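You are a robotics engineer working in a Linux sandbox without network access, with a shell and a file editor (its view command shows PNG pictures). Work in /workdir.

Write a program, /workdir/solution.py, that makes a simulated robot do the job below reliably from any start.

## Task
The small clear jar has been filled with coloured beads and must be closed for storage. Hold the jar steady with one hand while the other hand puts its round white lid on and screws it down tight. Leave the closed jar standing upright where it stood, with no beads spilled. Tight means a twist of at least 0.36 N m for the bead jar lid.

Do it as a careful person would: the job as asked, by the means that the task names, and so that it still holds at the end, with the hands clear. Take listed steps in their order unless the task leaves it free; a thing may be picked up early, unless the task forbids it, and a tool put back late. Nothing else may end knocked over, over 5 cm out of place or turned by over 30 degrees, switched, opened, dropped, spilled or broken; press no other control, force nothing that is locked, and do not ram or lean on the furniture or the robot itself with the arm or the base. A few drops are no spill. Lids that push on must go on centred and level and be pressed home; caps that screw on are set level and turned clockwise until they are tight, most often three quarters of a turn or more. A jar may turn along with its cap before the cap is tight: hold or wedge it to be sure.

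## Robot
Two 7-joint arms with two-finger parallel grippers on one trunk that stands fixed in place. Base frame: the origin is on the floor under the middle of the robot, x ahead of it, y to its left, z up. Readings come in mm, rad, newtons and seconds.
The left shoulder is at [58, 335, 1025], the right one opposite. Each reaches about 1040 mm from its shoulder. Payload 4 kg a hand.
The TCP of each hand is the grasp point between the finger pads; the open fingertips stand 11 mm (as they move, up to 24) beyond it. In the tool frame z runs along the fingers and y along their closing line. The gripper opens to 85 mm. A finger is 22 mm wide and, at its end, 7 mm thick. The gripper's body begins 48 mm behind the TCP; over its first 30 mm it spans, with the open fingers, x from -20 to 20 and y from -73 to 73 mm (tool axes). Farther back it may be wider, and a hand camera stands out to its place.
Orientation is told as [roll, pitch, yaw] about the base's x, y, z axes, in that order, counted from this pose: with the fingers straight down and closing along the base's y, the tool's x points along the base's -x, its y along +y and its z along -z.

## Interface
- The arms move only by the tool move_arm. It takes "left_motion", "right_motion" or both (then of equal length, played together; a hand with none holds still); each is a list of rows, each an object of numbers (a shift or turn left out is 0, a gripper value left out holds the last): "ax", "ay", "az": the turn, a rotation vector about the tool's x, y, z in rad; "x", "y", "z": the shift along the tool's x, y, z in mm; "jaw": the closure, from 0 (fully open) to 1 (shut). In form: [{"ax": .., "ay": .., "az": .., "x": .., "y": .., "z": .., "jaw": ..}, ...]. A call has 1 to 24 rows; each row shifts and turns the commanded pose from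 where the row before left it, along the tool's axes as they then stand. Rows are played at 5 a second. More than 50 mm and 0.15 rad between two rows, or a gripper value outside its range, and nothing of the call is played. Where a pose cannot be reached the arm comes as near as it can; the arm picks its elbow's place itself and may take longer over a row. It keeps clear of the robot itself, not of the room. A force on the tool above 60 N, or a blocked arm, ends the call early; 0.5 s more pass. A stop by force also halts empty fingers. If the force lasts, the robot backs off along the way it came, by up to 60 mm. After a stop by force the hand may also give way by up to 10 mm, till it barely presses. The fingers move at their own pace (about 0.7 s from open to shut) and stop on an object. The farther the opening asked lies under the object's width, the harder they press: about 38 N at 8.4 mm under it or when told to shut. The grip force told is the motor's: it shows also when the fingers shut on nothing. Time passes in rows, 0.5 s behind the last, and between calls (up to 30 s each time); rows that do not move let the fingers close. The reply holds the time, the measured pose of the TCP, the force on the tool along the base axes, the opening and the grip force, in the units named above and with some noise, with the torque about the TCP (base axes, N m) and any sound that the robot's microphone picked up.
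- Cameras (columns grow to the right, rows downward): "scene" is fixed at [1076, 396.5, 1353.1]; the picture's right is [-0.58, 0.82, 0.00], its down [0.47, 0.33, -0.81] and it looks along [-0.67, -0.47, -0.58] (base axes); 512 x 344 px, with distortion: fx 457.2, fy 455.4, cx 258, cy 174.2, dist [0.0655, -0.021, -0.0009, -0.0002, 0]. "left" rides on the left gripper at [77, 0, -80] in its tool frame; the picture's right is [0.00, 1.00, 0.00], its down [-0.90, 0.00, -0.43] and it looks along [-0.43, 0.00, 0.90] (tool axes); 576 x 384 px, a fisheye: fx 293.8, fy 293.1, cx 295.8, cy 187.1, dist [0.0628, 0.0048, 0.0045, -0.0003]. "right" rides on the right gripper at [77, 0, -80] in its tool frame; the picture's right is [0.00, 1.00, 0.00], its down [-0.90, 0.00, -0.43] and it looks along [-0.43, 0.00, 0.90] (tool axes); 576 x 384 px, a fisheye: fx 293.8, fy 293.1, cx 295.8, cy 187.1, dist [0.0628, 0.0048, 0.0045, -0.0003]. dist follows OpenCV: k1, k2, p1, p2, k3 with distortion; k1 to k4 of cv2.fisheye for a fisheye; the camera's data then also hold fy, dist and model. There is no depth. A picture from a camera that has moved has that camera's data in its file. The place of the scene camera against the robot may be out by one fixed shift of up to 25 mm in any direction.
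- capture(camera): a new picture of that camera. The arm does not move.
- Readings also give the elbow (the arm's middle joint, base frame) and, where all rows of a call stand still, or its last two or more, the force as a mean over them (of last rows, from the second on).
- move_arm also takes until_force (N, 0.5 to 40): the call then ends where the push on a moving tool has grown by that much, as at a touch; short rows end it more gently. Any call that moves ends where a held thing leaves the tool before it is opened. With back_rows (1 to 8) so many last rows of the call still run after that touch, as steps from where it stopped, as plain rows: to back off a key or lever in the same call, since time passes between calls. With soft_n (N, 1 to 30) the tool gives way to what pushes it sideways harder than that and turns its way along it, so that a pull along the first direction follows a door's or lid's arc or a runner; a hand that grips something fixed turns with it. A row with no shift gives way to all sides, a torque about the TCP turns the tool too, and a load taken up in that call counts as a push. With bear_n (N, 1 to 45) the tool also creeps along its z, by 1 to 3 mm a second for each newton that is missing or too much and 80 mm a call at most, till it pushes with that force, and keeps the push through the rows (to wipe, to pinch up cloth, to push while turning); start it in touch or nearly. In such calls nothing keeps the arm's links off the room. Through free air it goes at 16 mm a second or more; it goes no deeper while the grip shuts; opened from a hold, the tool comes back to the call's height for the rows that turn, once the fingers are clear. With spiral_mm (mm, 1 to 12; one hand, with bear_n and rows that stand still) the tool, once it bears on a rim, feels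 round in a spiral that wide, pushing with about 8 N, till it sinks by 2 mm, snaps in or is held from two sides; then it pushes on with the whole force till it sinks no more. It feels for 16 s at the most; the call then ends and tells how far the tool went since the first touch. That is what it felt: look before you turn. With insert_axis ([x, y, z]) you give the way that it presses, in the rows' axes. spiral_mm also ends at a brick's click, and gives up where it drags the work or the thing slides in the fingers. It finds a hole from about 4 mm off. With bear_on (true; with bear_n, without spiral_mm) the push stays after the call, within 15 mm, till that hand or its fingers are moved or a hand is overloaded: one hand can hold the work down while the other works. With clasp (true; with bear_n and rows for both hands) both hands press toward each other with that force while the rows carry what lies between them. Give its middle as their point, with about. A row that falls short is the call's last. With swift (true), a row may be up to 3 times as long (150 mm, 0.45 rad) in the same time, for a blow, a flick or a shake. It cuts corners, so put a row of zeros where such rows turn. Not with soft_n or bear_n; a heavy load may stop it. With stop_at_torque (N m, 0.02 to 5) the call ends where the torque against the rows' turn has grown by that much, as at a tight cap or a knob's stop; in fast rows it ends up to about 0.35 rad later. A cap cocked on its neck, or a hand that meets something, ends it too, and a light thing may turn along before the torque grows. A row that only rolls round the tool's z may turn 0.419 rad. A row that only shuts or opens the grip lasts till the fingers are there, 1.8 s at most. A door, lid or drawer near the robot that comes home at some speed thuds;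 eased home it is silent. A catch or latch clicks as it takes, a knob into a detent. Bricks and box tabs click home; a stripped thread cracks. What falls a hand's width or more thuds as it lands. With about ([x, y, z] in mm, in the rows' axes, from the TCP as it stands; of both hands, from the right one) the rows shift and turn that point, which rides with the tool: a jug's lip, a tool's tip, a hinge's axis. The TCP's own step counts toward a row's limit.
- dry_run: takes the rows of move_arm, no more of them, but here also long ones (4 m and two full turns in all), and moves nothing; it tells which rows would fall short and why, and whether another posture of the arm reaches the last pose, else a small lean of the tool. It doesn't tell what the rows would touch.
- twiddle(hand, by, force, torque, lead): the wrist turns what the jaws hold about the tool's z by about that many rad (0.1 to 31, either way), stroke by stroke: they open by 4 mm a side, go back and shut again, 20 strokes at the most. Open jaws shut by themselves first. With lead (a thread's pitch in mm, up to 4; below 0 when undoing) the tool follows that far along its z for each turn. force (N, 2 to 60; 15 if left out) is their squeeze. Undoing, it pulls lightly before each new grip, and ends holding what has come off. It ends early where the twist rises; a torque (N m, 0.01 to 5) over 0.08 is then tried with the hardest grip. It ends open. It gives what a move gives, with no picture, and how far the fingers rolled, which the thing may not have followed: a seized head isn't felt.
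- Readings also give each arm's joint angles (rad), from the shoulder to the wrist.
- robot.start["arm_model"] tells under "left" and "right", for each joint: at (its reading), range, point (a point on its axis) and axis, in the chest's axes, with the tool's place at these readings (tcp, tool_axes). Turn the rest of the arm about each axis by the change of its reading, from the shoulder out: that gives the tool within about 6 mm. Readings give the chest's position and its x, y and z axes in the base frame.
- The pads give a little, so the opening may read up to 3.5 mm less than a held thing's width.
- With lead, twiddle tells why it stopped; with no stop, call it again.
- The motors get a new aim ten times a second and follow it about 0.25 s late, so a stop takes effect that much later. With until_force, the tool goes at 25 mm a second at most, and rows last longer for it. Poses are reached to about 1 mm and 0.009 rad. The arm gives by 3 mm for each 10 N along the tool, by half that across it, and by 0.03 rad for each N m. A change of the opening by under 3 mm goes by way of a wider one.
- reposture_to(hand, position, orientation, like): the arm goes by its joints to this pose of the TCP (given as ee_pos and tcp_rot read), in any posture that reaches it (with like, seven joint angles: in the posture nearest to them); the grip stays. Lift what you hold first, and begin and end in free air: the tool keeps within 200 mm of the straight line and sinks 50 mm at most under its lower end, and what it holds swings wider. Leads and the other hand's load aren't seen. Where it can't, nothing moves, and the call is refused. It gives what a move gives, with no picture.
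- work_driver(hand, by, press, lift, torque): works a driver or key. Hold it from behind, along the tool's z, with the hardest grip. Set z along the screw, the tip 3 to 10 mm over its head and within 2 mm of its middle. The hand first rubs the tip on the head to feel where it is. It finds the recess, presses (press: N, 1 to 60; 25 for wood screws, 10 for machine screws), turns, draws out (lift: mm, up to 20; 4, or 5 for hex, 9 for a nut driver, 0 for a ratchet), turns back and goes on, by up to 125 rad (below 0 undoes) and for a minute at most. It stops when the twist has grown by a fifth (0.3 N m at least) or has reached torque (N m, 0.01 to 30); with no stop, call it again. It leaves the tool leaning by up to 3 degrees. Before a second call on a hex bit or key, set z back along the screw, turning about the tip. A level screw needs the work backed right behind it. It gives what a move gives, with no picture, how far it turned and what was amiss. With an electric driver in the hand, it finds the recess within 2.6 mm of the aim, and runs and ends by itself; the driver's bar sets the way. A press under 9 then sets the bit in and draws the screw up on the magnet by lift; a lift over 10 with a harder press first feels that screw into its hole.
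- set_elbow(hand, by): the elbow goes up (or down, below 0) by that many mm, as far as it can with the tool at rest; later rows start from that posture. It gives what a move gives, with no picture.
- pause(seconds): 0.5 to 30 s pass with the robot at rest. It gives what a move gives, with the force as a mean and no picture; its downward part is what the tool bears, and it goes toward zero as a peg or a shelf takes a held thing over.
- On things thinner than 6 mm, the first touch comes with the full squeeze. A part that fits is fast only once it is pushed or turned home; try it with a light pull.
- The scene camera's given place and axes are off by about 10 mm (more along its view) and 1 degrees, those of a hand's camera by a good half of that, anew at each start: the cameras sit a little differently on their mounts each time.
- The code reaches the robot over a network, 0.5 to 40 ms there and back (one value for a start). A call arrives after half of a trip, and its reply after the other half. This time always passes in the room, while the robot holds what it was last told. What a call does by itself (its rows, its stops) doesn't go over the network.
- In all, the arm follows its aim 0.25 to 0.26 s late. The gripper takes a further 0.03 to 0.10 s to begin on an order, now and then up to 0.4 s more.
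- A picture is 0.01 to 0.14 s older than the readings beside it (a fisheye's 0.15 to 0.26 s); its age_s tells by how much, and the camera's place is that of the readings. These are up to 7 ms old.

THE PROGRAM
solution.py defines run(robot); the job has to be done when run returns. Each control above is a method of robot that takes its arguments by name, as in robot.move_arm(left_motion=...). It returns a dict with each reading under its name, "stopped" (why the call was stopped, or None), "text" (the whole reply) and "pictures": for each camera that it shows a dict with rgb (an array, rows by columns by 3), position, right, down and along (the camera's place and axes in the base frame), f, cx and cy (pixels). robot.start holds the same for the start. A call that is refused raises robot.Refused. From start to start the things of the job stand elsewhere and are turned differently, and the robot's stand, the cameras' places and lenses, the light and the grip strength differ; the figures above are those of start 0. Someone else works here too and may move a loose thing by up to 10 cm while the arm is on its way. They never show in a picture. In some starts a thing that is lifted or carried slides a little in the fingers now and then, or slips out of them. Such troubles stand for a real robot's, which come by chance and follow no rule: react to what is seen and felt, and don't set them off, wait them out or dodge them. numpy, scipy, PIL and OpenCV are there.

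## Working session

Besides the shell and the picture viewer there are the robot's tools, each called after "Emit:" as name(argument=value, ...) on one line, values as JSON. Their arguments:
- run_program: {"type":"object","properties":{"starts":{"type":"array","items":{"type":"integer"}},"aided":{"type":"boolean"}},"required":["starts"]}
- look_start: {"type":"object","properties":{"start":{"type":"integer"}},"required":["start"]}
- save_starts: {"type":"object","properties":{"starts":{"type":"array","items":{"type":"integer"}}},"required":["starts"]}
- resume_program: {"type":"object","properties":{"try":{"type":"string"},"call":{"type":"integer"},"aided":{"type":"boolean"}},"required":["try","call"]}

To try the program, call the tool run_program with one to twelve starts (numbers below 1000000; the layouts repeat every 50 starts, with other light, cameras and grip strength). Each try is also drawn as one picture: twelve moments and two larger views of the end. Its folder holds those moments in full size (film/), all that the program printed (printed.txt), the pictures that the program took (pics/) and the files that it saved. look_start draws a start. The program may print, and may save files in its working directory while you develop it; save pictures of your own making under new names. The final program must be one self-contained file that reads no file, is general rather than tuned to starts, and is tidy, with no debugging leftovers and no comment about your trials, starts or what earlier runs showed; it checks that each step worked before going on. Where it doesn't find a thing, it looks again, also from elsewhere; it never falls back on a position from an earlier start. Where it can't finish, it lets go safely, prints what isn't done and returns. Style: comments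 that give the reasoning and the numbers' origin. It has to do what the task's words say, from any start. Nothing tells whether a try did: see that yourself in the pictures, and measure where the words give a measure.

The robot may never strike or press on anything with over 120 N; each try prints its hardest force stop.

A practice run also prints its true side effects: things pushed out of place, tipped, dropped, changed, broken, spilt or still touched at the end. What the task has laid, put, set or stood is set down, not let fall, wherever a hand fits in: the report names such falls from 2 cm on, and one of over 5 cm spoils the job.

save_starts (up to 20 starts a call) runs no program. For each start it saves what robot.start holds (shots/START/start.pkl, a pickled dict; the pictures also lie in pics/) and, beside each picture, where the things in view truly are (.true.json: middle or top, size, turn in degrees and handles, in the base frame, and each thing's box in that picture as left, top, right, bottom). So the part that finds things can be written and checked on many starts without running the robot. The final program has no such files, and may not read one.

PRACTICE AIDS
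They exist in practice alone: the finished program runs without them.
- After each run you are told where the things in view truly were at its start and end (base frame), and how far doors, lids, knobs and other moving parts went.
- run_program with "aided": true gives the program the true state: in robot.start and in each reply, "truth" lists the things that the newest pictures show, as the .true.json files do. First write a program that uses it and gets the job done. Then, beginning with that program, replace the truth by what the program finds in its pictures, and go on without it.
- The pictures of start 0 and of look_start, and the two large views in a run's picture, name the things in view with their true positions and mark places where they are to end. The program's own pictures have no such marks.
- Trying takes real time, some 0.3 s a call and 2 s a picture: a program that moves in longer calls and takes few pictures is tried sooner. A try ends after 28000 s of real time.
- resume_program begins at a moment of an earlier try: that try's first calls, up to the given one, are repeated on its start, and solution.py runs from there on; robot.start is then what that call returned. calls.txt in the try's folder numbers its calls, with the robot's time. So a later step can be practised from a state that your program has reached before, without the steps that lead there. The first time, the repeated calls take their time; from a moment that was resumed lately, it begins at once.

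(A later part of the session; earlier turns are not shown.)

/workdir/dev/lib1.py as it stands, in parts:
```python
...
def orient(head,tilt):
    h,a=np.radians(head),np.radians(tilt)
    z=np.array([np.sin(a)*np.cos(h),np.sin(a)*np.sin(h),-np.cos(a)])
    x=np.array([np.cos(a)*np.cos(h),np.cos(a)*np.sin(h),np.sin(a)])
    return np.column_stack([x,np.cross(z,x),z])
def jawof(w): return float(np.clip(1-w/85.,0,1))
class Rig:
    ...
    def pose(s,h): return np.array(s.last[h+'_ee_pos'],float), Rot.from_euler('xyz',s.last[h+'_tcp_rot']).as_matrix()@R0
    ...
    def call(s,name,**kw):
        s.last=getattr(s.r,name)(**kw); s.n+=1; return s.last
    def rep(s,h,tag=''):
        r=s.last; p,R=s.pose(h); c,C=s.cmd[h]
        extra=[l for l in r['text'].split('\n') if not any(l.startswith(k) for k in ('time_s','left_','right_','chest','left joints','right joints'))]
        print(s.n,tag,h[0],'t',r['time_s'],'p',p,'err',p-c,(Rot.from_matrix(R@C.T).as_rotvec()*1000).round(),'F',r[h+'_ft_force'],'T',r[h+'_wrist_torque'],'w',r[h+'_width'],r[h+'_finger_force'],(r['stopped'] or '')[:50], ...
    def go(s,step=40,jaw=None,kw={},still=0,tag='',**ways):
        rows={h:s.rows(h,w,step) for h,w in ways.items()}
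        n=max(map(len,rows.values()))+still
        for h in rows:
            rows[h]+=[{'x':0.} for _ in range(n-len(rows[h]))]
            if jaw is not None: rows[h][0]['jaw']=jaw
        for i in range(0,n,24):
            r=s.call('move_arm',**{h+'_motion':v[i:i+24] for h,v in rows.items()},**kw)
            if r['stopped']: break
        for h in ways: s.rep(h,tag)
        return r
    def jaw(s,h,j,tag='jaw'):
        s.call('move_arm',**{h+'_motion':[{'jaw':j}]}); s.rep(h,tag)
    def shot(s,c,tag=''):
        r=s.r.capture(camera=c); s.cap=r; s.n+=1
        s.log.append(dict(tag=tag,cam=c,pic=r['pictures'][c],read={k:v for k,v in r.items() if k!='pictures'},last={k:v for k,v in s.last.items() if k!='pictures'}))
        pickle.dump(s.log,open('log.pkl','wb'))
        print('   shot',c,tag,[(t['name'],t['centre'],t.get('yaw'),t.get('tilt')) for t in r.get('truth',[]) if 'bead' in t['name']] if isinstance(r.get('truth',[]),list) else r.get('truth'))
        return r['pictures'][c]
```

```bash
cd /workdir; grep -v " up r" runs/006_start0/printed.txt | cut -c1-170 | sed 's/bead jar//g'
```

```text
offset [-1.97  0.35  0.  ]
1  r t 25.9 p [729.5 166.1 885.9] err [-0.73 -0.15 -0.4 ] [-1.  0. -2.] F [-0.4, 1.2, -0.5] T [0.01, 0.02, 0.02] w 48.6 37.7  
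   shot scene  [('', [733.0, 176.0, 828.0], 57.0, 1), (' lid', [732.0, 177.0, 867.0], -55.0, 0)]
3 touch r t 28.4 p [729.8 165.8 880.4] err [-0.43 -0.45 10.1 ] [-1.  0. -2.] F [0.0, -0.3, 0.9] T [-0.02, 0.01, -0.02] w 48.6 37.0 stopped in row 10 (right hand): the for
   shot left  [('', [733.0, 175.0, 828.0], 57.0, 1), (' lid', [732.0, 177.0, 862.0], -55.0, 0)]
offset [-2.95  0.52  0.  ]
6  r t 30.2 p [728.9 166.7 885.9] err [-0.35  0.28 -0.4 ] [-1.  1. -1.] F [0.1, 0.0, -0.4] T [0.01, 0.0, 0.01] w 48.6 37.6  
   shot scene  [('', [733.0, 176.0, 828.0], 57.0, 1), (' lid', [731.0, 177.0, 868.0], -55.0, 0)]
8 touch r t 33.0 p [729.1 164.9 880.4] err [-0.15 -1.52 10.1 ] [-1.  0.  0.] F [-0.3, 0.7, 0.8] T [-0.02, 0.01, -0.03] w 48.6 37.9 stopped in row 11 (right hand): the for
   shot left  [('', [733.0, 175.0, 828.0], 57.0, 1), (' lid', [731.0, 176.0, 862.0], -55.0, 0)]
offset [-3.94  0.69  0.  ]
11  r t 34.8 p [728.4 165.8 885.9] err [ 0.14 -0.79 -0.4 ] [-1.  0. -2.] F [-0.7, 0.1, -0.7] T [0.04, 0.01, 0.01] w 48.6 37.4  
   shot scene  [('', [733.0, 176.0, 828.0], 57.0, 1), (' lid', [731.0, 176.0, 867.0], -55.0, 0)]
13 touch r t 37.2 p [727.7 165.4 880. ] err [-0.56 -1.19  9.7 ] [-1.  0. -2.] F [0.0, -0.2, 0.5] T [-0.01, -0.03, 0.0] w 48.6 37.7 stopped in row 9 (right hand): the forc
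   shot left  [('', [733.0, 176.0, 828.0], 57.0, 1), (' lid', [730.0, 176.0, 862.0], -55.0, 0)]
offset [-5.91  1.04  0.  ]
16  r t 39.0 p [726.1 165.3 886.4] err [-0.19 -1.64  0.1 ] [-1.  0. -2.] F [0.3, -0.9, 0.4] T [-0.02, -0.01, 0.03] w 48.6 37.9  
   shot scene  [('', [733.0, 176.0, 828.0], 57.0, 1), (' lid', [728.0, 176.0, 868.0], -55.0, 0)]
18 touch r t 41.6 p [726.5 166.2 880.4] err [ 0.21 -0.74 10.1 ] [-1.  1. -1.] F [0.6, -0.6, 1.7] T [-0.05, -0.02, 0.02] w 48.6 37.7 stopped in row 10 (right hand): the fo
   shot left  [('', [733.0, 176.0, 828.0], 57.0, 1), (' lid', [728.0, 177.0, 862.0], -55.0, 0)]
offset [ 2.95 -0.52 -0.  ]
21  r t 43.4 p [734.8 163.3 886.6] err [-0.35 -2.08  0.3 ] [-1.  1. -1.] F [-0.4, 0.4, -0.2] T [-0.03, 0.0, -0.01] w 48.6 37.0  
   shot scene  [('', [733.0, 175.0, 828.0], 57.0, 1), (' lid', [737.0, 174.0, 868.0], -55.0, 0)]
23 touch r t 45.9 p [735.  165.3 880.4] err [-0.15 -0.08 10.1 ] [-1.  2.  0.] F [-0.5, 0.0, 0.5] T [0.0, 0.04, -0.01] w 48.6 37.4 stopped in row 10 (right hand): the forc
   shot left  [('', [733.0, 176.0, 828.0], 57.0, 1), (' lid', [737.0, 176.0, 862.0], -55.0, 0)]
offset [0.35 1.97 0.  ]
26  r t 47.7 p [733.1 167.9 886.4] err [0.55 0.03 0.1 ] [-1.  0. -2.] F [-0.6, -1.0, -0.5] T [0.04, 0.03, 0.03] w 48.6 37.2  
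   shot scene  [('', [733.0, 175.0, 828.0], 57.0, 1), (' lid', [735.0, 179.0, 868.0], -55.0, 0)]
28 touch r t 50.5 p [732.4 167.1 880.5] err [-0.15 -0.77 10.2 ] [-1.  1. -1.] F [1.1, -0.3, 1.4] T [0.0, 0.02, 0.02] w 48.6 37.2 stopped in row 11 (right hand): the force
   shot left  [('', [733.0, 176.0, 828.0], 57.0, 0), (' lid', [734.0, 178.0, 862.0], -55.0, 0)]
offset [0.52 2.95 0.  ]
31  r t 52.3 p [732.5 168.4 885.7] err [-0.22 -0.45 -0.6 ] [-1.  1. -1.] F [0.3, 0.9, 0.9] T [-0.01, 0.03, 0.0] w 48.6 37.6  
   shot scene  [('', [733.0, 176.0, 828.0], 57.0, 1), (' lid', [734.0, 179.0, 867.0], -55.0, 0)]
33 touch r t 54.8 p [733.2 167.5 880.1] err [ 0.48 -1.35  9.8 ] [-1.  1. -1.] F [0.1, -0.3, 0.4] T [0.03, 0.02, -0.03] w 48.6 37.5 stopped in row 10 (right hand): the for
   shot left  [('', [733.0, 176.0, 828.0], 57.0, 0), (' lid', [735.0, 179.0, 862.0], -55.0, 0)]
offset [0.69 3.94 0.  ]
36  r t 56.7 p [733.3 168.7 886.4] err [ 0.41 -1.14  0.1 ] [-1.  1. -1.] F [0.1, -0.4, -0.2] T [0.01, -0.01, 0.0] w 48.6 37.4  
   shot scene  [('', [733.0, 176.0, 828.0], 57.0, 1), (' lid', [735.0, 180.0, 868.0], -55.0, 0)]
38 touch r t 59.2 p [733.7 168.7 880.1] err [ 0.81 -1.14  9.8 ] [-1.  1. -1.] F [-0.8, 0.3, 0.2] T [0.03, 0.01, 0.04] w 48.6 36.4 stopped in row 10 (right hand): the forc
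   shot left  [('', [733.0, 176.0, 828.0], 57.0, 0), (' lid', [736.0, 180.0, 862.0], -55.0, 0)]
offset [1.04 5.91 0.  ]
41  r t 61.0 p [732.9 171.2 885.9] err [-0.34 -0.61 -0.4 ] [-1.  1. -1.] F [1.0, 0.4, -0.3] T [-0.01, 0.04, -0.04] w 48.6 37.3  
   shot scene  [('', [733.0, 176.0, 828.0], 57.0, 1), (' lid', [735.0, 182.0, 867.0], -55.0, 0)]
43 touch r t 63.6 p [733.6 171.2 880.2] err [ 0.36 -0.61  9.9 ] [-1.  1. -1.] F [-0.3, -0.3, 1.6] T [0.03, 0.02, -0.01] w 48.6 37.5 stopped in row 10 (right hand): the fo
   shot left  [('', [733.0, 176.0, 828.0], 57.0, 0), (' lid', [736.0, 182.0, 862.0], -55.0, 0)]
offset [-0.52 -2.95 -0.  ]
46  r t 65.4 p [731.4 163.7 887.9] err [-0.28  0.75  1.6 ] [-1.  1. -1.] F [-0.3, 0.3, -0.2] T [-0.01, 0.02, 0.01] w 48.6 36.8  
   shot scene  [('', [733.0, 176.0, 828.0], 57.0, 1), (' lid', [733.0, 175.0, 869.0], -55.0, 0)]
48 touch r t 68.4 p [731.2 161.7 880.1] err [-0.48 -1.25  9.8 ] [-0.  1. -0.] F [0.0, -0.3, 1.9] T [0.0, 0.03, -0.02] w 48.6 37.2 stopped in row 12 (right hand): the forc
   shot left  [('', [733.0, 176.0, 828.0], 57.0, 0), (' lid', [733.0, 173.0, 862.0], -55.0, 0)]
offset [-0.87 -4.92 -0.  ]
51  r t 70.2 p [731.7 160.6 884.4] err [ 0.37 -0.38 -1.9 ] [-1.  2. -0.] F [-0.3, -0.4, -0.4] T [-0.01, 0.01, 0.0] w 48.6 37.4  
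   shot scene  [('', [733.0, 176.0, 828.0], 57.0, 1), (' lid', [734.0, 172.0, 866.0], -55.0, 0)]
53 touch r t 72.6 p [731.9 161.3 880.4] err [ 0.57  0.32 10.1 ] [-1.  2. -0.] F [-0.3, -0.6, 0.7] T [0.01, 0.02, 0.02] w 48.6 37.6 stopped in row 9 (right hand): the forc
   shot left  [('', [734.0, 176.0, 828.0], 57.0, 1), (' lid', [734.0, 172.0, 862.0], -55.0, 0)]
```

```bash
cd /workdir; cat > dev/e5.py <<'E'
def run(robot):
    g=Rig(robot)
    Q2=orient(80,45)
    c=np.array([732.2,165.9,886.3])
    g.cmd['right']=(c,Q2)
    down=[float(v) for v in Q2.T@-UP]
    u=np.array([np.cos(np.radians(80)),np.sin(np.radians(80)),0]); v=np.cross(UP,u)
    for d in [2*v,4*v,-3*v,2.5*u,4*u,-3*u,-5*u]:
        print('offset',d)
        g.go(right=[(c+d,Q2)],step=10,still=1)
        r=g.go(right=[(c+d-UP*16,Q2)],step=1,kw=dict(until_force=3),tag='touch')
        g.call('move_arm',right_motion=[{'x':0.}]*3,bear_n=6,spiral_mm=6,insert_axis=down); g.rep('right','spiral'); g.rep('left')
        g.shot('left')
        g.cmd['right']=g.pose('right')
        g.go(right=[(g.pose('right')[0]+UP*14,g.pose('right')[1])],step=3,tag='up')
        g.cmd['right']=g.pose('right')
        g.shot('right')
E
cat dev/lib1.py dev/e5.py > solution.py
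```

```text
(no output)
```

Emit:
resume_program(try="004_start0", call=19, aided=true)

```text
start 0: the program ran to its end; ended at 152 s after 42 calls; force stops 0; side effects: bead jar is still touched; bead jar/cap is still touched; picture: runs/007_start0/film.png
truly, at the start (base frame, mm): bead jar middle [734.0, 176.0, 828.0], turned 58.0 degrees; bead jar lid middle [770.0, -90.0, 805.0], turned -90.0 degrees
truly, at the end (base frame, mm): bead jar middle [732.0, 173.0, 828.0], turned 57.0 degrees; bead jar lid middle [732.0, 172.0, 870.0], turned -55.0 degrees; card panel middle [1067.0, 133.0, 810.0], its own corners [[996.0, 186.0, 810.0], [998.0, 77.0, 810.0], [1139.0, 81.0, 810.0], [1137.0, 190.0, 810.0]], 100% lying open; masking tape strip middle [1042.0, 26.0, 813.0], turned -90.0 degrees; lilac ink pad middle [1059.0, 296.0, 814.0], turned -105.0 degrees; grey ink pad lid middle [929.0, -122.0, 820.0], turned 2.0 degrees; grey ink pad middle [929.0, -122.0, 814.0], turned 2.0 degrees; stamping press middle [1098.0, 110.0, 812.0], turned -90.0 degrees; scrap paper sheet middle [1098.0, 112.0, 809.0], its own corners [[989.0, 194.0, 809.0], [990.0, 28.0, 809.0], [1207.0, 30.0, 809.0], [1206.0, 195.0, 809.0]], 100% lying open; glass craft mat middle [1108.0, 56.0, 802.0], turned -90.0 degrees; background stamp middle [1070.0, -114.0, 817.0], turned -89.0 degrees
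truly, parts that move: stamping press lid turns from 0 (shut) to 181 (open) degrees: 181 at the start, 181 to 181 on the way, 181 at the end
t 116.0 p [735.3 163.1 886.7] err [-1.3 -2.5 -7. ] [-12.   2.  -2.] F [0.3, -1.0, 0.2] T [0.0, 0.0, 0.01] w 48.6 37.2  
   shot right  [('bead jar', [733.0, 174.0, 829.0], 57.0, 0), ('bead jar lid', [738.0, 174.0, 868.0], -55.0, 1)]
offset [-0.52 -2.95 -0.  ]
31  r t 116.9 p [731.8 163.6 886.2] err [ 0.12  0.65 -0.1 ] [ 0. -1.  4.] F [-0.1, 0.0, 0.4] T [-0.05, 0.01, -0.01] w 48.6 37.1  
32 touch r t 119.9 p [731.1 163.7 879.8] err [-0.58  0.75  9.5 ] [-2. -1.  4.] F [0.9, -0.4, 1.1] T [0.01, 0.04, 0.01] w 48.6 37.8 stopped in row 12 (right hand): the force on the t 
33 spiral r t 137.0 p [729.6 157.  875. ] err [-2.08 -5.95  4.7 ] [20. -1.  7.] F [2.1, 4.2, 4.5] T [0.14, -0.05, -0.06] w 48.6 36.9  ['the right tool went since the first touch: [-2.4, -6.8, -4.6]']
33  l t 137.0 p [728.  178.1 824.9] err [-1.9 -6.4  0.2] [-2. -8. -4.] F [-1.0, -4.0, 0.1] T [0.25, -0.08, -0.06] w 46.3 36.7  ['the right tool went since the first touch: [-2.4, -6.8, -4.6]']
   shot left  [('bead jar', [731.0, 169.0, 828.0], 57.0, 1), ('bead jar lid', [731.0, 168.0, 857.0], -54.0, 1)]
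35 up r t 139.2 p [726.9 154.9 883.3] err [-2.7 -2.1 -5.7] [-13.   9.   4.] F [0.8, -0.4, -0.3] T [0.05, 0.02, -0.01] w 48.6 37.6  
   shot right  [('bead jar', [733.0, 173.0, 828.0], 57.0, 1), ('bead jar lid', [729.0, 166.0, 865.0], -54.0, 0)]
offset [-0.87 -4.92 -0.  ]
37  r t 140.3 p [730.7 161.  887.1] err [-0.63  0.02  0.8 ] [1. 3. 4.] F [-0.7, 0.0, 0.0] T [0.03, 0.02, 0.0] w 48.6 37.6  
38 touch r t 143.1 p [732.1 160.3 880.5] err [ 0.77 -0.68 10.2 ] [ 6. -1.  1.] F [-0.3, 0.6, 0.9] T [0.05, 0.0, -0.01] w 48.6 37.8 stopped in row 11 (right hand): the force on the t 
39 spiral r t 149.4 p [729.9 162.5 875. ] err [-1.43  1.52  4.7 ] [ 8. -5.  5.] F [0.7, 0.6, 0.9] T [-0.01, 0.0, -0.03] w 48.6 37.3 stopped in row 3 (right hand): it sank and bears a ['the right tool went since the first touch: [-2.3, 1.8, -5.1]']
39  l t 149.4 p [728.8 182.6 825. ] err [-1.1 -1.9  0.3] [-0. -6.  2.] F [-1.4, 0.1, 0.4] T [0.01, 0.03, -0.01] w 46.3 36.2 stopped in row 3 (right hand): it sank and bears a ['the right tool went since the first touch: [-2.3, 1.8, -5.1]']
   shot left  [('bead jar', [732.0, 173.0, 828.0], 57.0, 0), ('bead jar lid', [732.0, 173.0, 857.0], -54.0, 0)]
41 up r t 151.7 p [730.1 161.2 888.8] err [ 0.2 -1.3 -0.2] [-2.  0.  0.] F [0.7, -0.3, -0.1] T [-0.03, -0.01, 0.01] w 48.6 37.4  
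   shot right  [('bead jar', [732.0, 173.0, 828.0], 57.0, 0), ('bead jar lid', [732.0, 172.0, 870.0], -55.0, 0)]
```

```bash
cd /workdir; grep -E "offset|spiral|shot| up " runs/007_start0/printed.txt | cut -c1-330 | sed 's/bead jar//g'
```

```text
offset [-1.97  0.35  0.  ]
3 spiral r t 45.4 p [730.5 169.2 875.6] err [0.27 2.95 5.3 ] [ -5.  -9. -47.] F [1.2, -0.6, 5.3] T [-0.01, -0.08, 0.01] w 48.6 37.2  ['the right tool went since the first touch: [0.5, 3.1, -4.5]']
   shot left  [('', [733.0, 179.0, 829.0], 57.0, 2), (' lid', [733.0, 180.0, 857.0], -58.0, 2)]
5 up r t 47.1 p [726.6 171.7 883. ] err [-3.9  2.5 -6.6] [-7.  8. -1.] F [-0.3, -0.2, -0.4] T [-0.01, 0.03, 0.0] w 48.6 37.7  
   shot right  [('', [733.0, 176.0, 829.0], 57.0, 3), (' lid', [729.0, 182.0, 865.0], -58.0, 2)]
offset [-3.94  0.69  0.  ]
9 spiral r t 53.8 p [730.6 165.7 875.6] err [ 2.34 -0.89  5.3 ] [ 8. -4. -3.] F [0.1, -1.1, 1.2] T [-0.02, 0.0, 0.0] w 48.6 37.7 stopped in row 3 (right hand): it sank and bears a ['the right tool went since the first touch: [0.9, 0.1, -5.1]']
   shot left  [('', [733.0, 176.0, 828.0], 57.0, 1), (' lid', [733.0, 177.0, 857.0], -55.0, 1)]
11 up r t 55.3 p [731.7 166.  889.6] err [1.1 0.3 0. ] [-0.  0.  2.] F [0.5, -0.5, -0.3] T [0.03, 0.03, -0.01] w 48.6 37.5  
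   shot right  [('', [733.0, 176.0, 828.0], 57.0, 1), (' lid', [734.0, 177.0, 871.0], -55.0, 1)]
offset [ 2.95 -0.52 -0.  ]
15 spiral r t 76.0 p [732.3 158.5 875.2] err [-2.85 -6.88  4.9 ] [35. 16. 45.] F [-1.7, 6.0, 5.4] T [0.22, 0.02, -0.02] w 48.6 37.7  ['the right tool went since the first touch: [-2.5, -6.2, -4.7]']
   shot left  [('', [733.0, 171.0, 829.0], 57.0, 2), (' lid', [733.0, 170.0, 857.0], -52.0, 2)]
17 up r t 77.6 p [733.1 154.8 882.3] err [ 0.8 -3.7 -6.9] [-10.   5.   2.] F [0.6, 3.5, -0.6] T [0.04, -0.02, 0.05] w 48.6 37.8  
   shot right  [('', [733.0, 170.0, 830.0], 57.0, 7), (' lid', [734.0, 166.0, 864.0], -52.0, 2)]
offset [0.43 2.46 0.  ]
21 spiral r t 92.1 p [732.1 160.1 877.5] err [-0.53 -8.26  7.2 ] [5. 6. 2.] F [-0.1, 0.5, 1.6] T [0.06, 0.03, -0.02] w 48.6 37.2 stopped in row 3 (right hand): it sank and bears a ['the right tool went since the first touch: [-1.1, -6.5, -4.9]']
   shot left  [('', [734.0, 172.0, 830.0], 57.0, 3), (' lid', [734.0, 171.0, 859.0], -55.0, 0)]
23 up r t 93.6 p [732.6 160.2 891.8] err [0.5 0.1 0.3] [-2. -1. -0.] F [0.1, -0.4, -0.3] T [0.01, -0.01, 0.0] w 48.6 37.4  
   shot right  [('', [733.0, 173.0, 829.0], 57.0, 3), (' lid', [735.0, 171.0, 873.0], -55.0, 0)]
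offset [0.69 3.94 0.  ]
27 spiral r t 114.5 p [736.6 165.6 879.7] err [ 3.71 -4.24  9.4 ] [10. -3.  6.] F [0.7, 2.0, 6.3] T [0.15, 0.03, -0.05] w 48.6 37.1  ['the right tool went since the first touch: [3.6, -5.0, -1.1]']
   shot left  [('', [732.0, 172.0, 828.0], 57.0, 0), (' lid', [738.0, 177.0, 861.0], -55.0, 0)]
29 up r t 116.0 p [735.3 163.1 886.7] err [-1.3 -2.5 -7. ] [-12.   2.  -2.] F [0.3, -1.0, 0.2] T [0.0, 0.0, 0.01] w 48.6 37.2  
   shot right  [('', [733.0, 174.0, 829.0], 57.0, 0), (' lid', [738.0, 174.0, 868.0], -55.0, 1)]
offset [-0.52 -2.95 -0.  ]
33 spiral r t 137.0 p [729.6 157.  875. ] err [-2.08 -5.95  4.7 ] [20. -1.  7.] F [2.1, 4.2, 4.5] T [0.14, -0.05, -0.06] w 48.6 36.9  ['the right tool went since the first touch: [-2.4, -6.8, -4.6]']
   shot left  [('', [731.0, 169.0, 828.0], 57.0, 1), (' lid', [731.0, 168.0, 857.0], -54.0, 1)]
35 up r t 139.2 p [726.9 154.9 883.3] err [-2.7 -2.1 -5.7] [-13.   9.   4.] F [0.8, -0.4, -0.3] T [0.05, 0.02, -0.01] w 48.6 37.6  
   shot right  [('', [733.0, 173.0, 828.0], 57.0, 1), (' lid', [729.0, 166.0, 865.0], -54.0, 0)]
offset [-0.87 -4.92 -0.  ]
39 spiral r t 149.4 p [729.9 162.5 875. ] err [-1.43  1.52  4.7 ] [ 8. -5.  5.] F [0.7, 0.6, 0.9] T [-0.01, 0.0, -0.03] w 48.6 37.3 stopped in row 3 (right hand): it sank and bears a ['the right tool went since the first touch: [-2.3, 1.8, -5.1]']
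   shot left  [('', [732.0, 173.0, 828.0], 57.0, 0), (' lid', [732.0, 173.0, 857.0], -54.0, 0)]
41 up r t 151.7 p [730.1 161.2 888.8] err [ 0.2 -1.3 -0.2] [-2.  0.  0.] F [0.7, -0.3, -0.1] T [-0.03, -0.01, 0.01] w 48.6 37.4  
   shot right  [('', [732.0, 173.0, 828.0], 57.0, 0), (' lid', [732.0, 172.0, 870.0], -55.0, 0)]
```

```bash
cd /workdir
cat > dev/e6.py <<'E'
def run(robot):
    g=Rig(robot)
    Q2=orient(80,45)
    c=np.array([732.2,165.9,896.3])
    g.cmd['right']=(c-UP*10,Q2)
    g.go(right=[(c,Q2)],tag='up')
    for k in range(3): g.go(right=[(c,Q2)],tag='zero')
    for d in [(.5,0,0),(.5,0,0),(0,.5,0),(0,1,0),(0,0,-1),(0,0,-1),(0,0,-2),(0,0,-2),(0,0,-4),(0,0,4),(0,0,-4),(0,0,4),(-1,0,0),(0,-1,0),(0,0,8),(0,0,-8),(0,0,8),(0,0,-8)]:
        c=c+d
        g.go(right=[(c,Q2)],tag=str(d))
    print('closed loop')
    for t in [c+[3,0,0],c+[0,3,-3],c+[-2,-2,0]]:
        g.go(right=[(t,Q2)],tag='first')
        for k in range(4):
            e=g.pose('right')[0]-t
            g.go(right=[(g.cmd['right'][0]-e,Q2)],tag='corr'); print('    resid',g.pose('right')[0]-t)
E
cat dev/lib1.py dev/e6.py > solution.py
```

```text
(no output)
```

Emit:
resume_program(try="004_start0", call=19)

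```text
start 0: the program ran to its end; ended at 52 s after 37 calls; force stops 0; side effects: bead jar is still touched; bead jar/cap is still touched; picture: runs/008_start0/film.png
truly, at the start (base frame, mm): bead jar middle [734.0, 176.0, 828.0], turned 58.0 degrees; bead jar lid middle [770.0, -90.0, 805.0], turned -90.0 degrees
truly, at the end (base frame, mm): bead jar middle [733.0, 176.0, 828.0], turned 57.0 degrees; bead jar lid middle [732.0, 175.0, 872.0], turned -55.0 degrees; card panel middle [1067.0, 133.0, 810.0], its own corners [[996.0, 186.0, 810.0], [998.0, 77.0, 810.0], [1139.0, 81.0, 810.0], [1137.0, 190.0, 810.0]], 100% lying open; lilac ink pad middle [1059.0, 296.0, 814.0], turned -105.0 degrees; masking tape strip middle [1042.0, 26.0, 813.0], turned -90.0 degrees; grey ink pad lid middle [929.0, -122.0, 820.0], turned 2.0 degrees; grey ink pad middle [929.0, -122.0, 814.0], turned 2.0 degrees; stamping press middle [1098.0, 110.0, 812.0], turned -90.0 degrees; scrap paper sheet middle [1098.0, 112.0, 809.0], its own corners [[989.0, 194.0, 809.0], [990.0, 28.0, 809.0], [1207.0, 30.0, 809.0], [1206.0, 195.0, 809.0]], 100% lying open; glass craft mat middle [1108.0, 56.0, 802.0], turned -90.0 degrees; background stamp middle [1070.0, -114.0, 817.0], turned -89.0 degrees
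7 166.8 897.7] err [-0.5  0.4 -0.6] [-3.  2. -0.] F [0.8, 1.1, -1.0] T [0.05, -0.01, 0.0] w 48.6 37.6  
22 (0, 0, -8) r t 40.8 p [732.6 165.7 890.1] err [ 0.4 -0.7 -0.2] [ 1.  1. -0.] F [-0.1, 0.0, 0.8] T [-0.05, 0.02, 0.0] w 48.6 37.3  
closed loop
23 first r t 41.5 p [736.2 165.6 890.4] err [ 1.  -0.8  0.1] [-1.  0. -2.] F [0.6, 0.4, 0.8] T [0.04, 0.0, 0.03] w 48.6 37.4  
24 corr r t 42.2 p [735.5 166.4 889.8] err [ 1.3 -0.8 -0.4] [-1.  2. -0.] F [-0.3, -0.1, -0.6] T [-0.03, 0.02, 0.0] w 48.6 37.0  
    resid [ 0.3  0.  -0.5]
25 corr r t 43.0 p [734.8 167.2 890.2] err [ 0.9 -0.  -0.5] [-1.  2. -0.] F [0.1, 0.1, 0.0] T [0.0, 0.0, 0.0] w 48.6 37.4  
    resid [-0.4  0.8 -0.1]
26 corr r t 43.7 p [735.2 165.7 890.9] err [ 0.9 -0.7  0.1] [ 1. -0. -2.] F [-0.4, 0.1, -0.3] T [-0.02, 0.01, -0.01] w 48.6 37.5  
    resid [ 0.  -0.7  0.6]
27 corr r t 44.4 p [734.4 166.7 889.9] err [ 0.1 -0.4 -0.3] [-1.  1. -1.] F [-0.5, -0.8, 0.1] T [-0.03, 0.02, -0.01] w 48.6 38.1  
    resid [-0.8  0.3 -0.4]
28 first r t 45.1 p [732.1 169.7 887.7] err [-0.1  0.3  0.4] [-1.  1. -1.] F [0.7, 0.6, -1.1] T [0.03, 0.05, -0.01] w 48.6 37.5  
29 corr r t 45.8 p [732.4 169.5 887.9] err [0.1 0.4 1. ] [-1.  1. -1.] F [0.5, -0.4, -0.5] T [0.01, 0.02, -0.03] w 48.6 37.5  
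    resid [0.2 0.1 0.6]
30 corr r t 46.5 p [731.6 169.6 887.2] err [-0.5  0.6  0.9] [-0.  0. -2.] F [0.3, 0.3, 0.9] T [-0.02, 0.0, 0.03] w 48.6 37.3  
    resid [-0.6  0.2 -0.1]
31 corr r t 47.2 p [732.4 168.5 886.2] err [-0.3 -0.3 -0.2] [-1.  2. -0.] F [-0.2, -0.5, 0.3] T [0.01, 0.0, 0.03] w 48.6 37.0  
    resid [ 0.2 -0.9 -1.1]
32 corr r t 48.0 p [732.4 169.9 886.9] err [-0.1  0.2 -0.6] [-1.  2. -0.] F [-0.4, -0.1, 0.4] T [0.02, -0.04, 0.01] w 48.6 37.4  
    resid [ 0.2  0.5 -0.4]
33 first r t 48.7 p [730.5 164.5 889.8] err [ 0.3  0.1 -0.5] [-0.  1. -0.] F [0.5, 0.1, -0.8] T [0.01, -0.01, -0.01] w 48.6 37.4  
34 corr r t 49.4 p [729.7 163.8 889.9] err [-0.2 -0.5 -0.9] [-1.  0. -2.] F [-0.6, -1.0, -0.1] T [-0.01, 0.04, -0.03] w 48.6 37.5  
    resid [-0.5 -0.6 -0.4]
35 corr r t 50.1 p [730.3 164.6 890.8] err [-0.1 -0.3 -0.4] [-1.  2. -0.] F [0.2, 0.4, 0.6] T [0.01, 0.03, -0.05] w 48.6 37.8  
    resid [0.1 0.2 0.5]
36 corr r t 50.8 p [730.2 164.6 890.4] err [-0.1 -0.1 -0.3] [-1.  2. -0.] F [-0.3, 0.7, 0.1] T [0.03, -0.01, 0.01] w 48.6 37.7  
    resid [0.  0.2 0.1]
37 corr r t 51.5 p [729.6 163.8 889.9] err [-0.7 -0.7 -0.7] [-0.  0. -2.] F [0.1, -0.2, -1.0] T [0.01, -0.03, 0.01] w 48.6 37.0  
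    resid [-0.6 -0.6 -0.4]
```

```bash
cd /workdir; cut -c1-100 runs/008_start0/printed.txt | head -40
cat > dev/e7.py <<'E'
def run(robot):
    g=Rig(robot)
    J=np.array([733.5,176.5,800.]); 
    p,R=g.pose('right')
    def at(a):
        T=Rot.from_rotvec([0,0,-a]).as_matrix(); return J+T@(p-J),T@R
    for k in range(1,16):
        r=g.go(right=[at(k*0.02)],still=2,tag='more'); g.rep('left')
        if k%3==0: g.shot('left')
    g.jaw('right',jawof(60)); g.shot('left')
E
cat dev/lib1.py dev/e7.py > solution.py; tail -3 runs/005_start0/calls.txt
```

```text
1 up r t 25.7 p [731.1 164.9 896.3] err [-1.1 -1.   0. ] [-1.  0.  0.] F [-0.4, 1.2, -0.7] T [0.02, 
2 zero r t 26.4 p [731. 165. 896.] err [-1.2 -0.9 -0.3] [-1.  1. -1.] F [-0.7, 0.1, 0.2] T [0.0, -0.
3 zero r t 27.1 p [731. 165. 896.] err [-1.2 -0.9 -0.3] [-1.  1. -1.] F [0.6, -0.6, 0.0] T [-0.02, -
4 zero r t 27.8 p [731. 165. 896.] err [-1.2 -0.9 -0.3] [-1.  1. -1.] F [0.4, -0.7, 1.0] T [0.0, -0.
5 (0.5, 0, 0) r t 28.5 p [731. 165. 896.] err [-1.7 -0.9 -0.3] [-1.  1. -1.] F [-1.1, -0.5, 0.6] T [
6 (0.5, 0, 0) r t 29.4 p [732.6 165.4 895.3] err [-0.6 -0.5 -1. ] [-1.  1. -1.] F [-0.2, 0.0, -0.1] 
7 (0, 0.5, 0) r t 30.1 p [732.7 165.4 895.4] err [-0.5 -1.  -0.9] [-1.  1. -1.] F [0.5, -0.7, 0.8] T
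8 (0, 1, 0) r t 30.8 p [732.6 167.4 895. ] err [-0.6  0.  -1.3] [-1.  1. -1.] F [-0.2, 0.7, -0.2] T 
9 (0, 0, -1) r t 31.5 p [732.8 167.2 895.1] err [-0.4 -0.2 -0.2] [-1.  1. -1.] F [0.5, 0.0, 0.3] T [
10 (0, 0, -1) r t 32.2 p [733.6 166.3 894.2] err [ 0.4 -1.1 -0.1] [-1.  1. -1.] F [-0.5, -0.4, 0.0] 
11 (0, 0, -2) r t 33.0 p [733.5 166.1 891.7] err [ 0.3 -1.3 -0.6] [-1.  1. -1.] F [0.5, -0.3, 0.5] T
12 (0, 0, -2) r t 33.7 p [732.6 167.2 889.5] err [-0.6 -0.2 -0.8] [-1.  1. -1.] F [-0.1, 1.2, -0.3] 
13 (0, 0, -4) r t 34.4 p [733.1 165.1 886.1] err [-0.1 -2.3 -0.2] [-1.  1. -1.] F [0.3, -1.0, 0.4] T
14 (0, 0, 4) r t 35.1 p [733.6 165.8 890.2] err [ 0.4 -1.6 -0.1] [-1.  0. -2.] F [-0.1, -0.2, -0.3] 
15 (0, 0, -4) r t 35.8 p [733.6 165.9 885.5] err [ 0.4 -1.5 -0.8] [-1.  1. -1.] F [-0.1, -0.3, -0.1]
16 (0, 0, 4) r t 36.5 p [733.8 166.  890.3] err [ 0.6 -1.4  0. ] [-1.  0.  0.] F [0.2, 0.2, 0.6] T [
17 (-1, 0, 0) r t 37.2 p [732.7 165.2 889.7] err [ 0.5 -2.2 -0.6] [-1.  1. -1.] F [-0.4, -0.2, -0.2]
18 (0, -1, 0) r t 38.0 p [732.7 165.3 889.8] err [ 0.5 -1.1 -0.5] [-1.  1. -1.] F [-0.5, -0.1, 0.0] 
19 (0, 0, 8) r t 38.7 p [732.  165.  898.2] err [-0.2 -1.4 -0.1] [-1.  0. -2.] F [0.0, -0.2, 0.3] T 
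20 (0, 0, -8) r t 39.4 p [731.6 166.1 890.2] err [-0.6 -0.3 -0.1] [-0.  1. -0.] F [0.3, -0.7, -0.7] 
21 (0, 0, 8) r t 40.1 p [731.7 166.8 897.7] err [-0.5  0.4 -0.6] [-3.  2. -0.] F [0.8, 1.1, -1.0] T 
22 (0, 0, -8) r t 40.8 p [732.6 165.7 890.1] err [ 0.4 -0.7 -0.2] [ 1.  1. -0.] F [-0.1, 0.0, 0.8] T
closed loop
23 first r t 41.5 p [736.2 165.6 890.4] err [ 1.  -0.8  0.1] [-1.  0. -2.] F [0.6, 0.4, 0.8] T [0.04
24 corr r t 42.2 p [735.5 166.4 889.8] err [ 1.3 -0.8 -0.4] [-1.  2. -0.] F [-0.3, -0.1, -0.6] T [-0
    resid [ 0.3  0.  -0.5]
25 corr r t 43.0 p [734.8 167.2 890.2] err [ 0.9 -0.  -0.5] [-1.  2. -0.] F [0.1, 0.1, 0.0] T [0.0, 
    resid [-0.4  0.8 -0.1]
26 corr r t 43.7 p [735.2 165.7 890.9] err [ 0.9 -0.7  0.1] [ 1. -0. -2.] F [-0.4, 0.1, -0.3] T [-0.
    resid [ 0.  -0.7  0.6]
27 corr r t 44.4 p [734.4 166.7 889.9] err [ 0.1 -0.4 -0.3] [-1.  1. -1.] F [-0.5, -0.8, 0.1] T [-0.
    resid [-0.8  0.3 -0.4]
28 first r t 45.1 p [732.1 169.7 887.7] err [-0.1  0.3  0.4] [-1.  1. -1.] F [0.7, 0.6, -1.1] T [0.0
29 corr r t 45.8 p [732.4 169.5 887.9] err [0.1 0.4 1. ] [-1.  1. -1.] F [0.5, -0.4, -0.5] T [0.01, 
    resid [0.2 0.1 0.6]
30 corr r t 46.5 p [731.6 169.6 887.2] err [-0.5  0.6  0.9] [-0.  0. -2.] F [0.3, 0.3, 0.9] T [-0.02
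    resid [-0.6  0.2 -0.1]
31 corr r t 47.2 p [732.4 168.5 886.2] err [-0.3 -0.3 -0.2] [-1.  2. -0.] F [-0.2, -0.5, 0.3] T [0.0
    resid [ 0.2 -0.9 -1.1]
32 corr r t 48.0 p [732.4 169.9 886.9] err [-0.1  0.2 -0.6] [-1.  2. -0.] F [-0.4, -0.1, 0.4] T [0.0
54 70.9 s move_arm
55 70.9 s capture
56 72.4 s pause
```

Emit:
resume_program(try="005_start0", call=56, aided=true)

```text
start 0: the program ran to its end; ended at 90 s after 22 calls; force stops 0; side effects: bead jar is still touched; picture: runs/009_start0/film.png
truly, at the start (base frame, mm): bead jar middle [734.0, 176.0, 828.0], turned 58.0 degrees; bead jar lid middle [770.0, -90.0, 805.0], turned -90.0 degrees
truly, at the end (base frame, mm): bead jar middle [733.0, 176.0, 829.0], turned 56.0 degrees; bead jar lid middle [733.0, 175.0, 854.0], turned 35.0 degrees; card panel middle [1067.0, 133.0, 810.0], its own corners [[996.0, 186.0, 810.0], [998.0, 77.0, 810.0], [1139.0, 81.0, 810.0], [1137.0, 190.0, 810.0]], 100% lying open; lilac ink pad middle [1059.0, 296.0, 814.0], turned -105.0 degrees; masking tape strip middle [1042.0, 26.0, 813.0], turned -90.0 degrees; grey ink pad lid middle [929.0, -122.0, 820.0], turned 2.0 degrees; grey ink pad middle [929.0, -122.0, 814.0], turned 2.0 degrees; stamping press middle [1098.0, 110.0, 812.0], turned -90.0 degrees; scrap paper sheet middle [1098.0, 112.0, 809.0], its own corners [[989.0, 194.0, 809.0], [990.0, 28.0, 809.0], [1207.0, 30.0, 809.0], [1206.0, 195.0, 809.0]], 100% lying open; glass craft mat middle [1108.0, 56.0, 802.0], turned -90.0 degrees; background stamp middle [1070.0, -114.0, 817.0], turned -89.0 degrees
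. ] err [-1.3 -0.1  0.3] [ -1.  -1. -35.] F [0.2, 1.0, -0.1] T [-0.14, -0.14, -0.71] w 46.3 36.3  
11 more r t 82.4 p [727.  164.6 859.3] err [-0.52 -0.28  0.3 ] [ 1.  1. 37.] F [0.6, -1.8, -0.4] T [0.1, 0.1, 0.75] w 48.2 36.6  
11  l t 82.4 p [729.3 187.  825.1] err [-0.8  0.8  0.4] [ -1.  -2. -35.] F [0.4, 2.3, 1.0] T [-0.07, -0.07, -0.81] w 46.3 36.6  
   shot left  [('bead jar', [732.0, 177.0, 829.0], 55.0, 1), ('bead jar lid', [733.0, 177.0, 855.0], 40.0, 1)]
13 more r t 83.6 p [726.2 164.5 859.2] err [-1.09 -0.5   0.2 ] [ 3.  5. 38.] F [0.6, -2.9, 0.6] T [0.09, 0.08, 0.82] w 48.2 37.0  
13  l t 83.6 p [728.6 186.8 824.9] err [-1.5  0.6  0.2] [ -1.  -1. -40.] F [-0.6, 2.6, 0.5] T [-0.15, -0.08, -0.83] w 46.3 36.8  
14 more r t 84.7 p [725.7 164.6 859.4] err [-1.36 -0.53  0.4 ] [-0.  3. 41.] F [1.6, -2.7, -0.1] T [0.17, 0.16, 0.84] w 48.2 36.5  
14  l t 84.7 p [728.4 186.7 825. ] err [-1.7  0.5  0.3] [ -2.  -3. -40.] F [-0.8, 3.0, 2.4] T [-0.16, -0.12, -0.93] w 46.3 35.8  
15 more r t 85.8 p [726.  164.6 859.1] err [-0.84 -0.66  0.1 ] [ 4.  7. 42.] F [0.6, -3.9, -0.4] T [0.18, 0.11, 0.84] w 48.2 37.4  
15  l t 85.8 p [728.8 186.9 824.8] err [-1.3  0.7  0.1] [ -1.  -1. -39.] F [-0.7, 3.7, 1.3] T [-0.27, -0.07, -0.89] w 46.3 36.9  
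   shot left  [('bead jar', [732.0, 177.0, 829.0], 54.0, 2), ('bead jar lid', [732.0, 176.0, 854.0], 37.0, 2)]
17 more r t 86.9 p [726.2 165.1 859.5] err [-0.41 -0.3   0.5 ] [ 2.  6. 42.] F [-0.7, -2.0, -0.1] T [0.16, 0.11, 0.81] w 48.2 36.6  
17  l t 86.9 p [729.1 187.2 825. ] err [-1.   1.   0.3] [ -2.  -2. -39.] F [0.7, 3.1, 0.2] T [-0.27, -0.06, -0.82] w 46.3 36.8  
18 more r t 88.0 p [725.7 164.9 859.4] err [-0.69 -0.64  0.4 ] [ 3.  5. 43.] F [-0.1, -2.5, 0.6] T [0.27, 0.16, 0.82] w 48.2 37.0  
18  l t 88.0 p [728.8 187.  824.9] err [-1.3  0.8  0.2] [ -0.  -3. -38.] F [-0.3, 2.7, 0.6] T [-0.19, -0.08, -0.84] w 46.3 36.6  
19 more r t 89.1 p [725.2 164.9 859.4] err [-0.98 -0.78  0.4 ] [ 3.  6. 45.] F [0.2, -1.7, 1.4] T [0.24, 0.29, 0.82] w 48.2 37.2  
19  l t 89.1 p [728.7 186.7 824.8] err [-1.4  0.5  0.1] [ -1.  -3. -41.] F [0.4, 2.2, 1.1] T [-0.08, -0.16, -0.9] w 46.3 36.6  
   shot left  [('bead jar', [732.0, 177.0, 829.0], 54.0, 2), ('bead jar lid', [732.0, 176.0, 854.0], 33.0, 2)]
21 jaw r t 90.0 p [725.5 165.1 860.1] err [-0.68 -0.58  1.1 ] [-3. -1. 16.] F [1.5, -0.6, 1.8] T [0.07, 0.05, -0.06] w 60.6 0.2  
   shot left  [('bead jar', [733.0, 176.0, 829.0], 56.0, 2), ('bead jar lid', [733.0, 175.0, 854.0], 35.0, 2)]
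```

```bash
cd /workdir; cut -c1-260 runs/009_start0/printed.txt | sed 's/err.*F \[/F [/' | head -24
```

```text
1 more r t 73.5 p [729.4 164.  859.1] F [1.4, -0.2, 0.2] T [0.04, 0.0, -0.3] w 48.2 37.1  
1  l t 73.5 p [729.9 186.3 824.7] F [-1.0, -0.5, 0.0] T [-0.03, -0.06, 0.31] w 46.3 36.2  
2 more r t 74.6 p [729.1 163.7 859.2] F [0.0, -0.9, -0.3] T [-0.01, 0.04, 0.03] w 48.2 36.9  
2  l t 74.6 p [729.8 186.3 824.8] F [0.3, 0.6, -0.4] T [-0.05, -0.05, -0.03] w 46.3 36.7  
3 more r t 75.7 p [728.5 163.4 859. ] F [0.0, -1.2, 0.3] T [0.02, -0.03, 0.3] w 48.2 37.0  
3  l t 75.7 p [729.2 186.1 824.9] F [0.2, 0.2, -0.1] T [-0.01, -0.02, -0.31] w 46.3 36.8  
   shot left  [('bead jar', [733.0, 177.0, 828.0], 55.0, 1), ('bead jar lid', [733.0, 176.0, 854.0], 46.0, 1)]
5 more r t 76.9 p [728.2 163.3 859. ] F [-0.5, 0.0, 0.0] T [-0.01, 0.01, 0.57] w 48.2 37.4  
5  l t 76.9 p [729.1 186.  824.9] F [0.6, -0.1, 0.8] T [-0.05, 0.03, -0.6] w 46.3 37.0  
6 more r t 78.0 p [728.2 163.6 859. ] F [-1.4, -1.7, 1.0] T [-0.01, 0.07, 0.64] w 48.2 37.1  
6  l t 78.0 p [729.3 186.2 824.9] F [1.3, 1.5, 0.2] T [-0.07, 0.01, -0.6] w 46.3 36.4  
7 more r t 79.1 p [727.8 164.1 859.1] F [-2.0, -1.1, -0.3] T [0.04, 0.07, 0.68] w 48.2 36.3  
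7  l t 79.1 p [729.3 186.4 824.9] F [1.3, 1.1, 0.3] T [-0.08, 0.02, -0.63] w 46.3 36.5  
   shot left  [('bead jar', [733.0, 177.0, 828.0], 55.0, 1), ('bead jar lid', [733.0, 176.0, 854.0], 43.0, 1)]
9 more r t 80.2 p [727.7 164.3 859.2] F [-1.2, -2.3, 0.7] T [0.17, 0.13, 0.73] w 48.2 37.5  
9  l t 80.2 p [729.4 186.6 824.9] F [3.3, 1.5, 0.1] T [-0.15, -0.04, -0.69] w 46.3 36.2  
10 more r t 81.3 p [727.  163.8 859.3] F [0.2, -1.3, 0.9] T [0.19, 0.17, 0.68] w 48.2 36.9  
10  l t 81.3 p [728.8 186.1 825. ] F [0.2, 1.0, -0.1] T [-0.14, -0.14, -0.71] w 46.3 36.3  
11 more r t 82.4 p [727.  164.6 859.3] F [0.6, -1.8, -0.4] T [0.1, 0.1, 0.75] w 48.2 36.6  
11  l t 82.4 p [729.3 187.  825.1] F [0.4, 2.3, 1.0] T [-0.07, -0.07, -0.81] w 46.3 36.6  
   shot left  [('bead jar', [732.0, 177.0, 829.0], 55.0, 1), ('bead jar lid', [733.0, 177.0, 855.0], 40.0, 1)]
13 more r t 83.6 p [726.2 164.5 859.2] F [0.6, -2.9, 0.6] T [0.09, 0.08, 0.82] w 48.2 37.0  
13  l t 83.6 p [728.6 186.8 824.9] F [-0.6, 2.6, 0.5] T [-0.15, -0.08, -0.83] w 46.3 36.8  
14 more r t 84.7 p [725.7 164.6 859.4] F [1.6, -2.7, -0.1] T [0.17, 0.16, 0.84] w 48.2 36.5  
```

```bash
cd /workdir
cat > dev/e8.py <<'E'
def run(robot):
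    g=Rig(robot)
    def M(p,h,t,roll=0):
        Rr=orient(h,t)@Rot.from_rotvec([0,0,np.radians(roll)]).as_matrix(); Rl=orient(-h,t)@Rot.from_rotvec([0,0,-np.radians(roll)]).as_matrix()
        return dict(right=[(np.array(p,float),Rr)],left=[(np.array(p,float)*[1,-1,1],Rl)])
    a=M([520,-300,1080],100,0); b=M([640,-200,1020],15,50)
    g.go(left=a['left']+b['left'],right=a['right']+b['right'],still=1)
    g.shot('left','cal'); g.shot('right','cal')
    for m in [M([730,-170,940],60,45),M([760,-200,930],15,25),M([740,-220,940],-25,45),M([730,-200,930],15,65,25),M([740,-200,950],25,50,-25)]:
        g.go(still=1,**m); g.shot('left','cal'); g.shot('right','cal')
    T={t['name']:np.array(t['centre']) for t in g.cap['truth']+robot.start['truth']}
    J=T['bead jar']*[1,1,0]+[0,0,800]
    g.go(right=[([600,-330,1050],orient(20,50))])
    hd=np.degrees(np.arctan2(J[1]-335,J[0]-58))
    H=orient(hd,50)
    g.go(left=[(J+UP*130,H)],still=1); g.shot('left','jar')
    H=orient(hd-15,72); hp=J+UP*23-H[:,2]*10
    g.go(left=[(hp+UP*80,H)],still=1); g.shot('left','jar')
    g.go(left=[(hp,H)],still=1,step=20); g.shot('left','jar')
    g.jaw('left',jawof(56)); g.jaw('left',1); g.shot('left','jarheld')
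    g.go(left=[(hp+UP*6,H),(np.array([790,J[1]*.5+40,hp[2]+6]),H)] if J[1]>30 else [(hp,H)],step=15,tag='carry')
    if J[1]>30:
        W=np.array([790,J[1]*.5+40,800]); H=orient(-70,72); hp=W+UP*23-H[:,2]*10
        g.go(left=[(hp+UP*6,H)],step=15); g.go(left=[(hp-UP*4,H)],step=2,kw=dict(until_force=3),tag='down')
        Q=orient(60,45); u=np.array([np.cos(np.radians(-70)),np.sin(np.radians(-70)),0])
        g.go(right=[(W+u*70+UP*110,Q)],still=1); g.shot('right','jarheld')
        g.go(right=[(W+UP*150,Q)],still=1); g.shot('right','jarheld')
        g.go(right=[(W+UP*100,Q)],still=1); g.shot('right','jarheld')
E
cat dev/lib1.py dev/e8.py > solution.py
```

```text
(no output)
```

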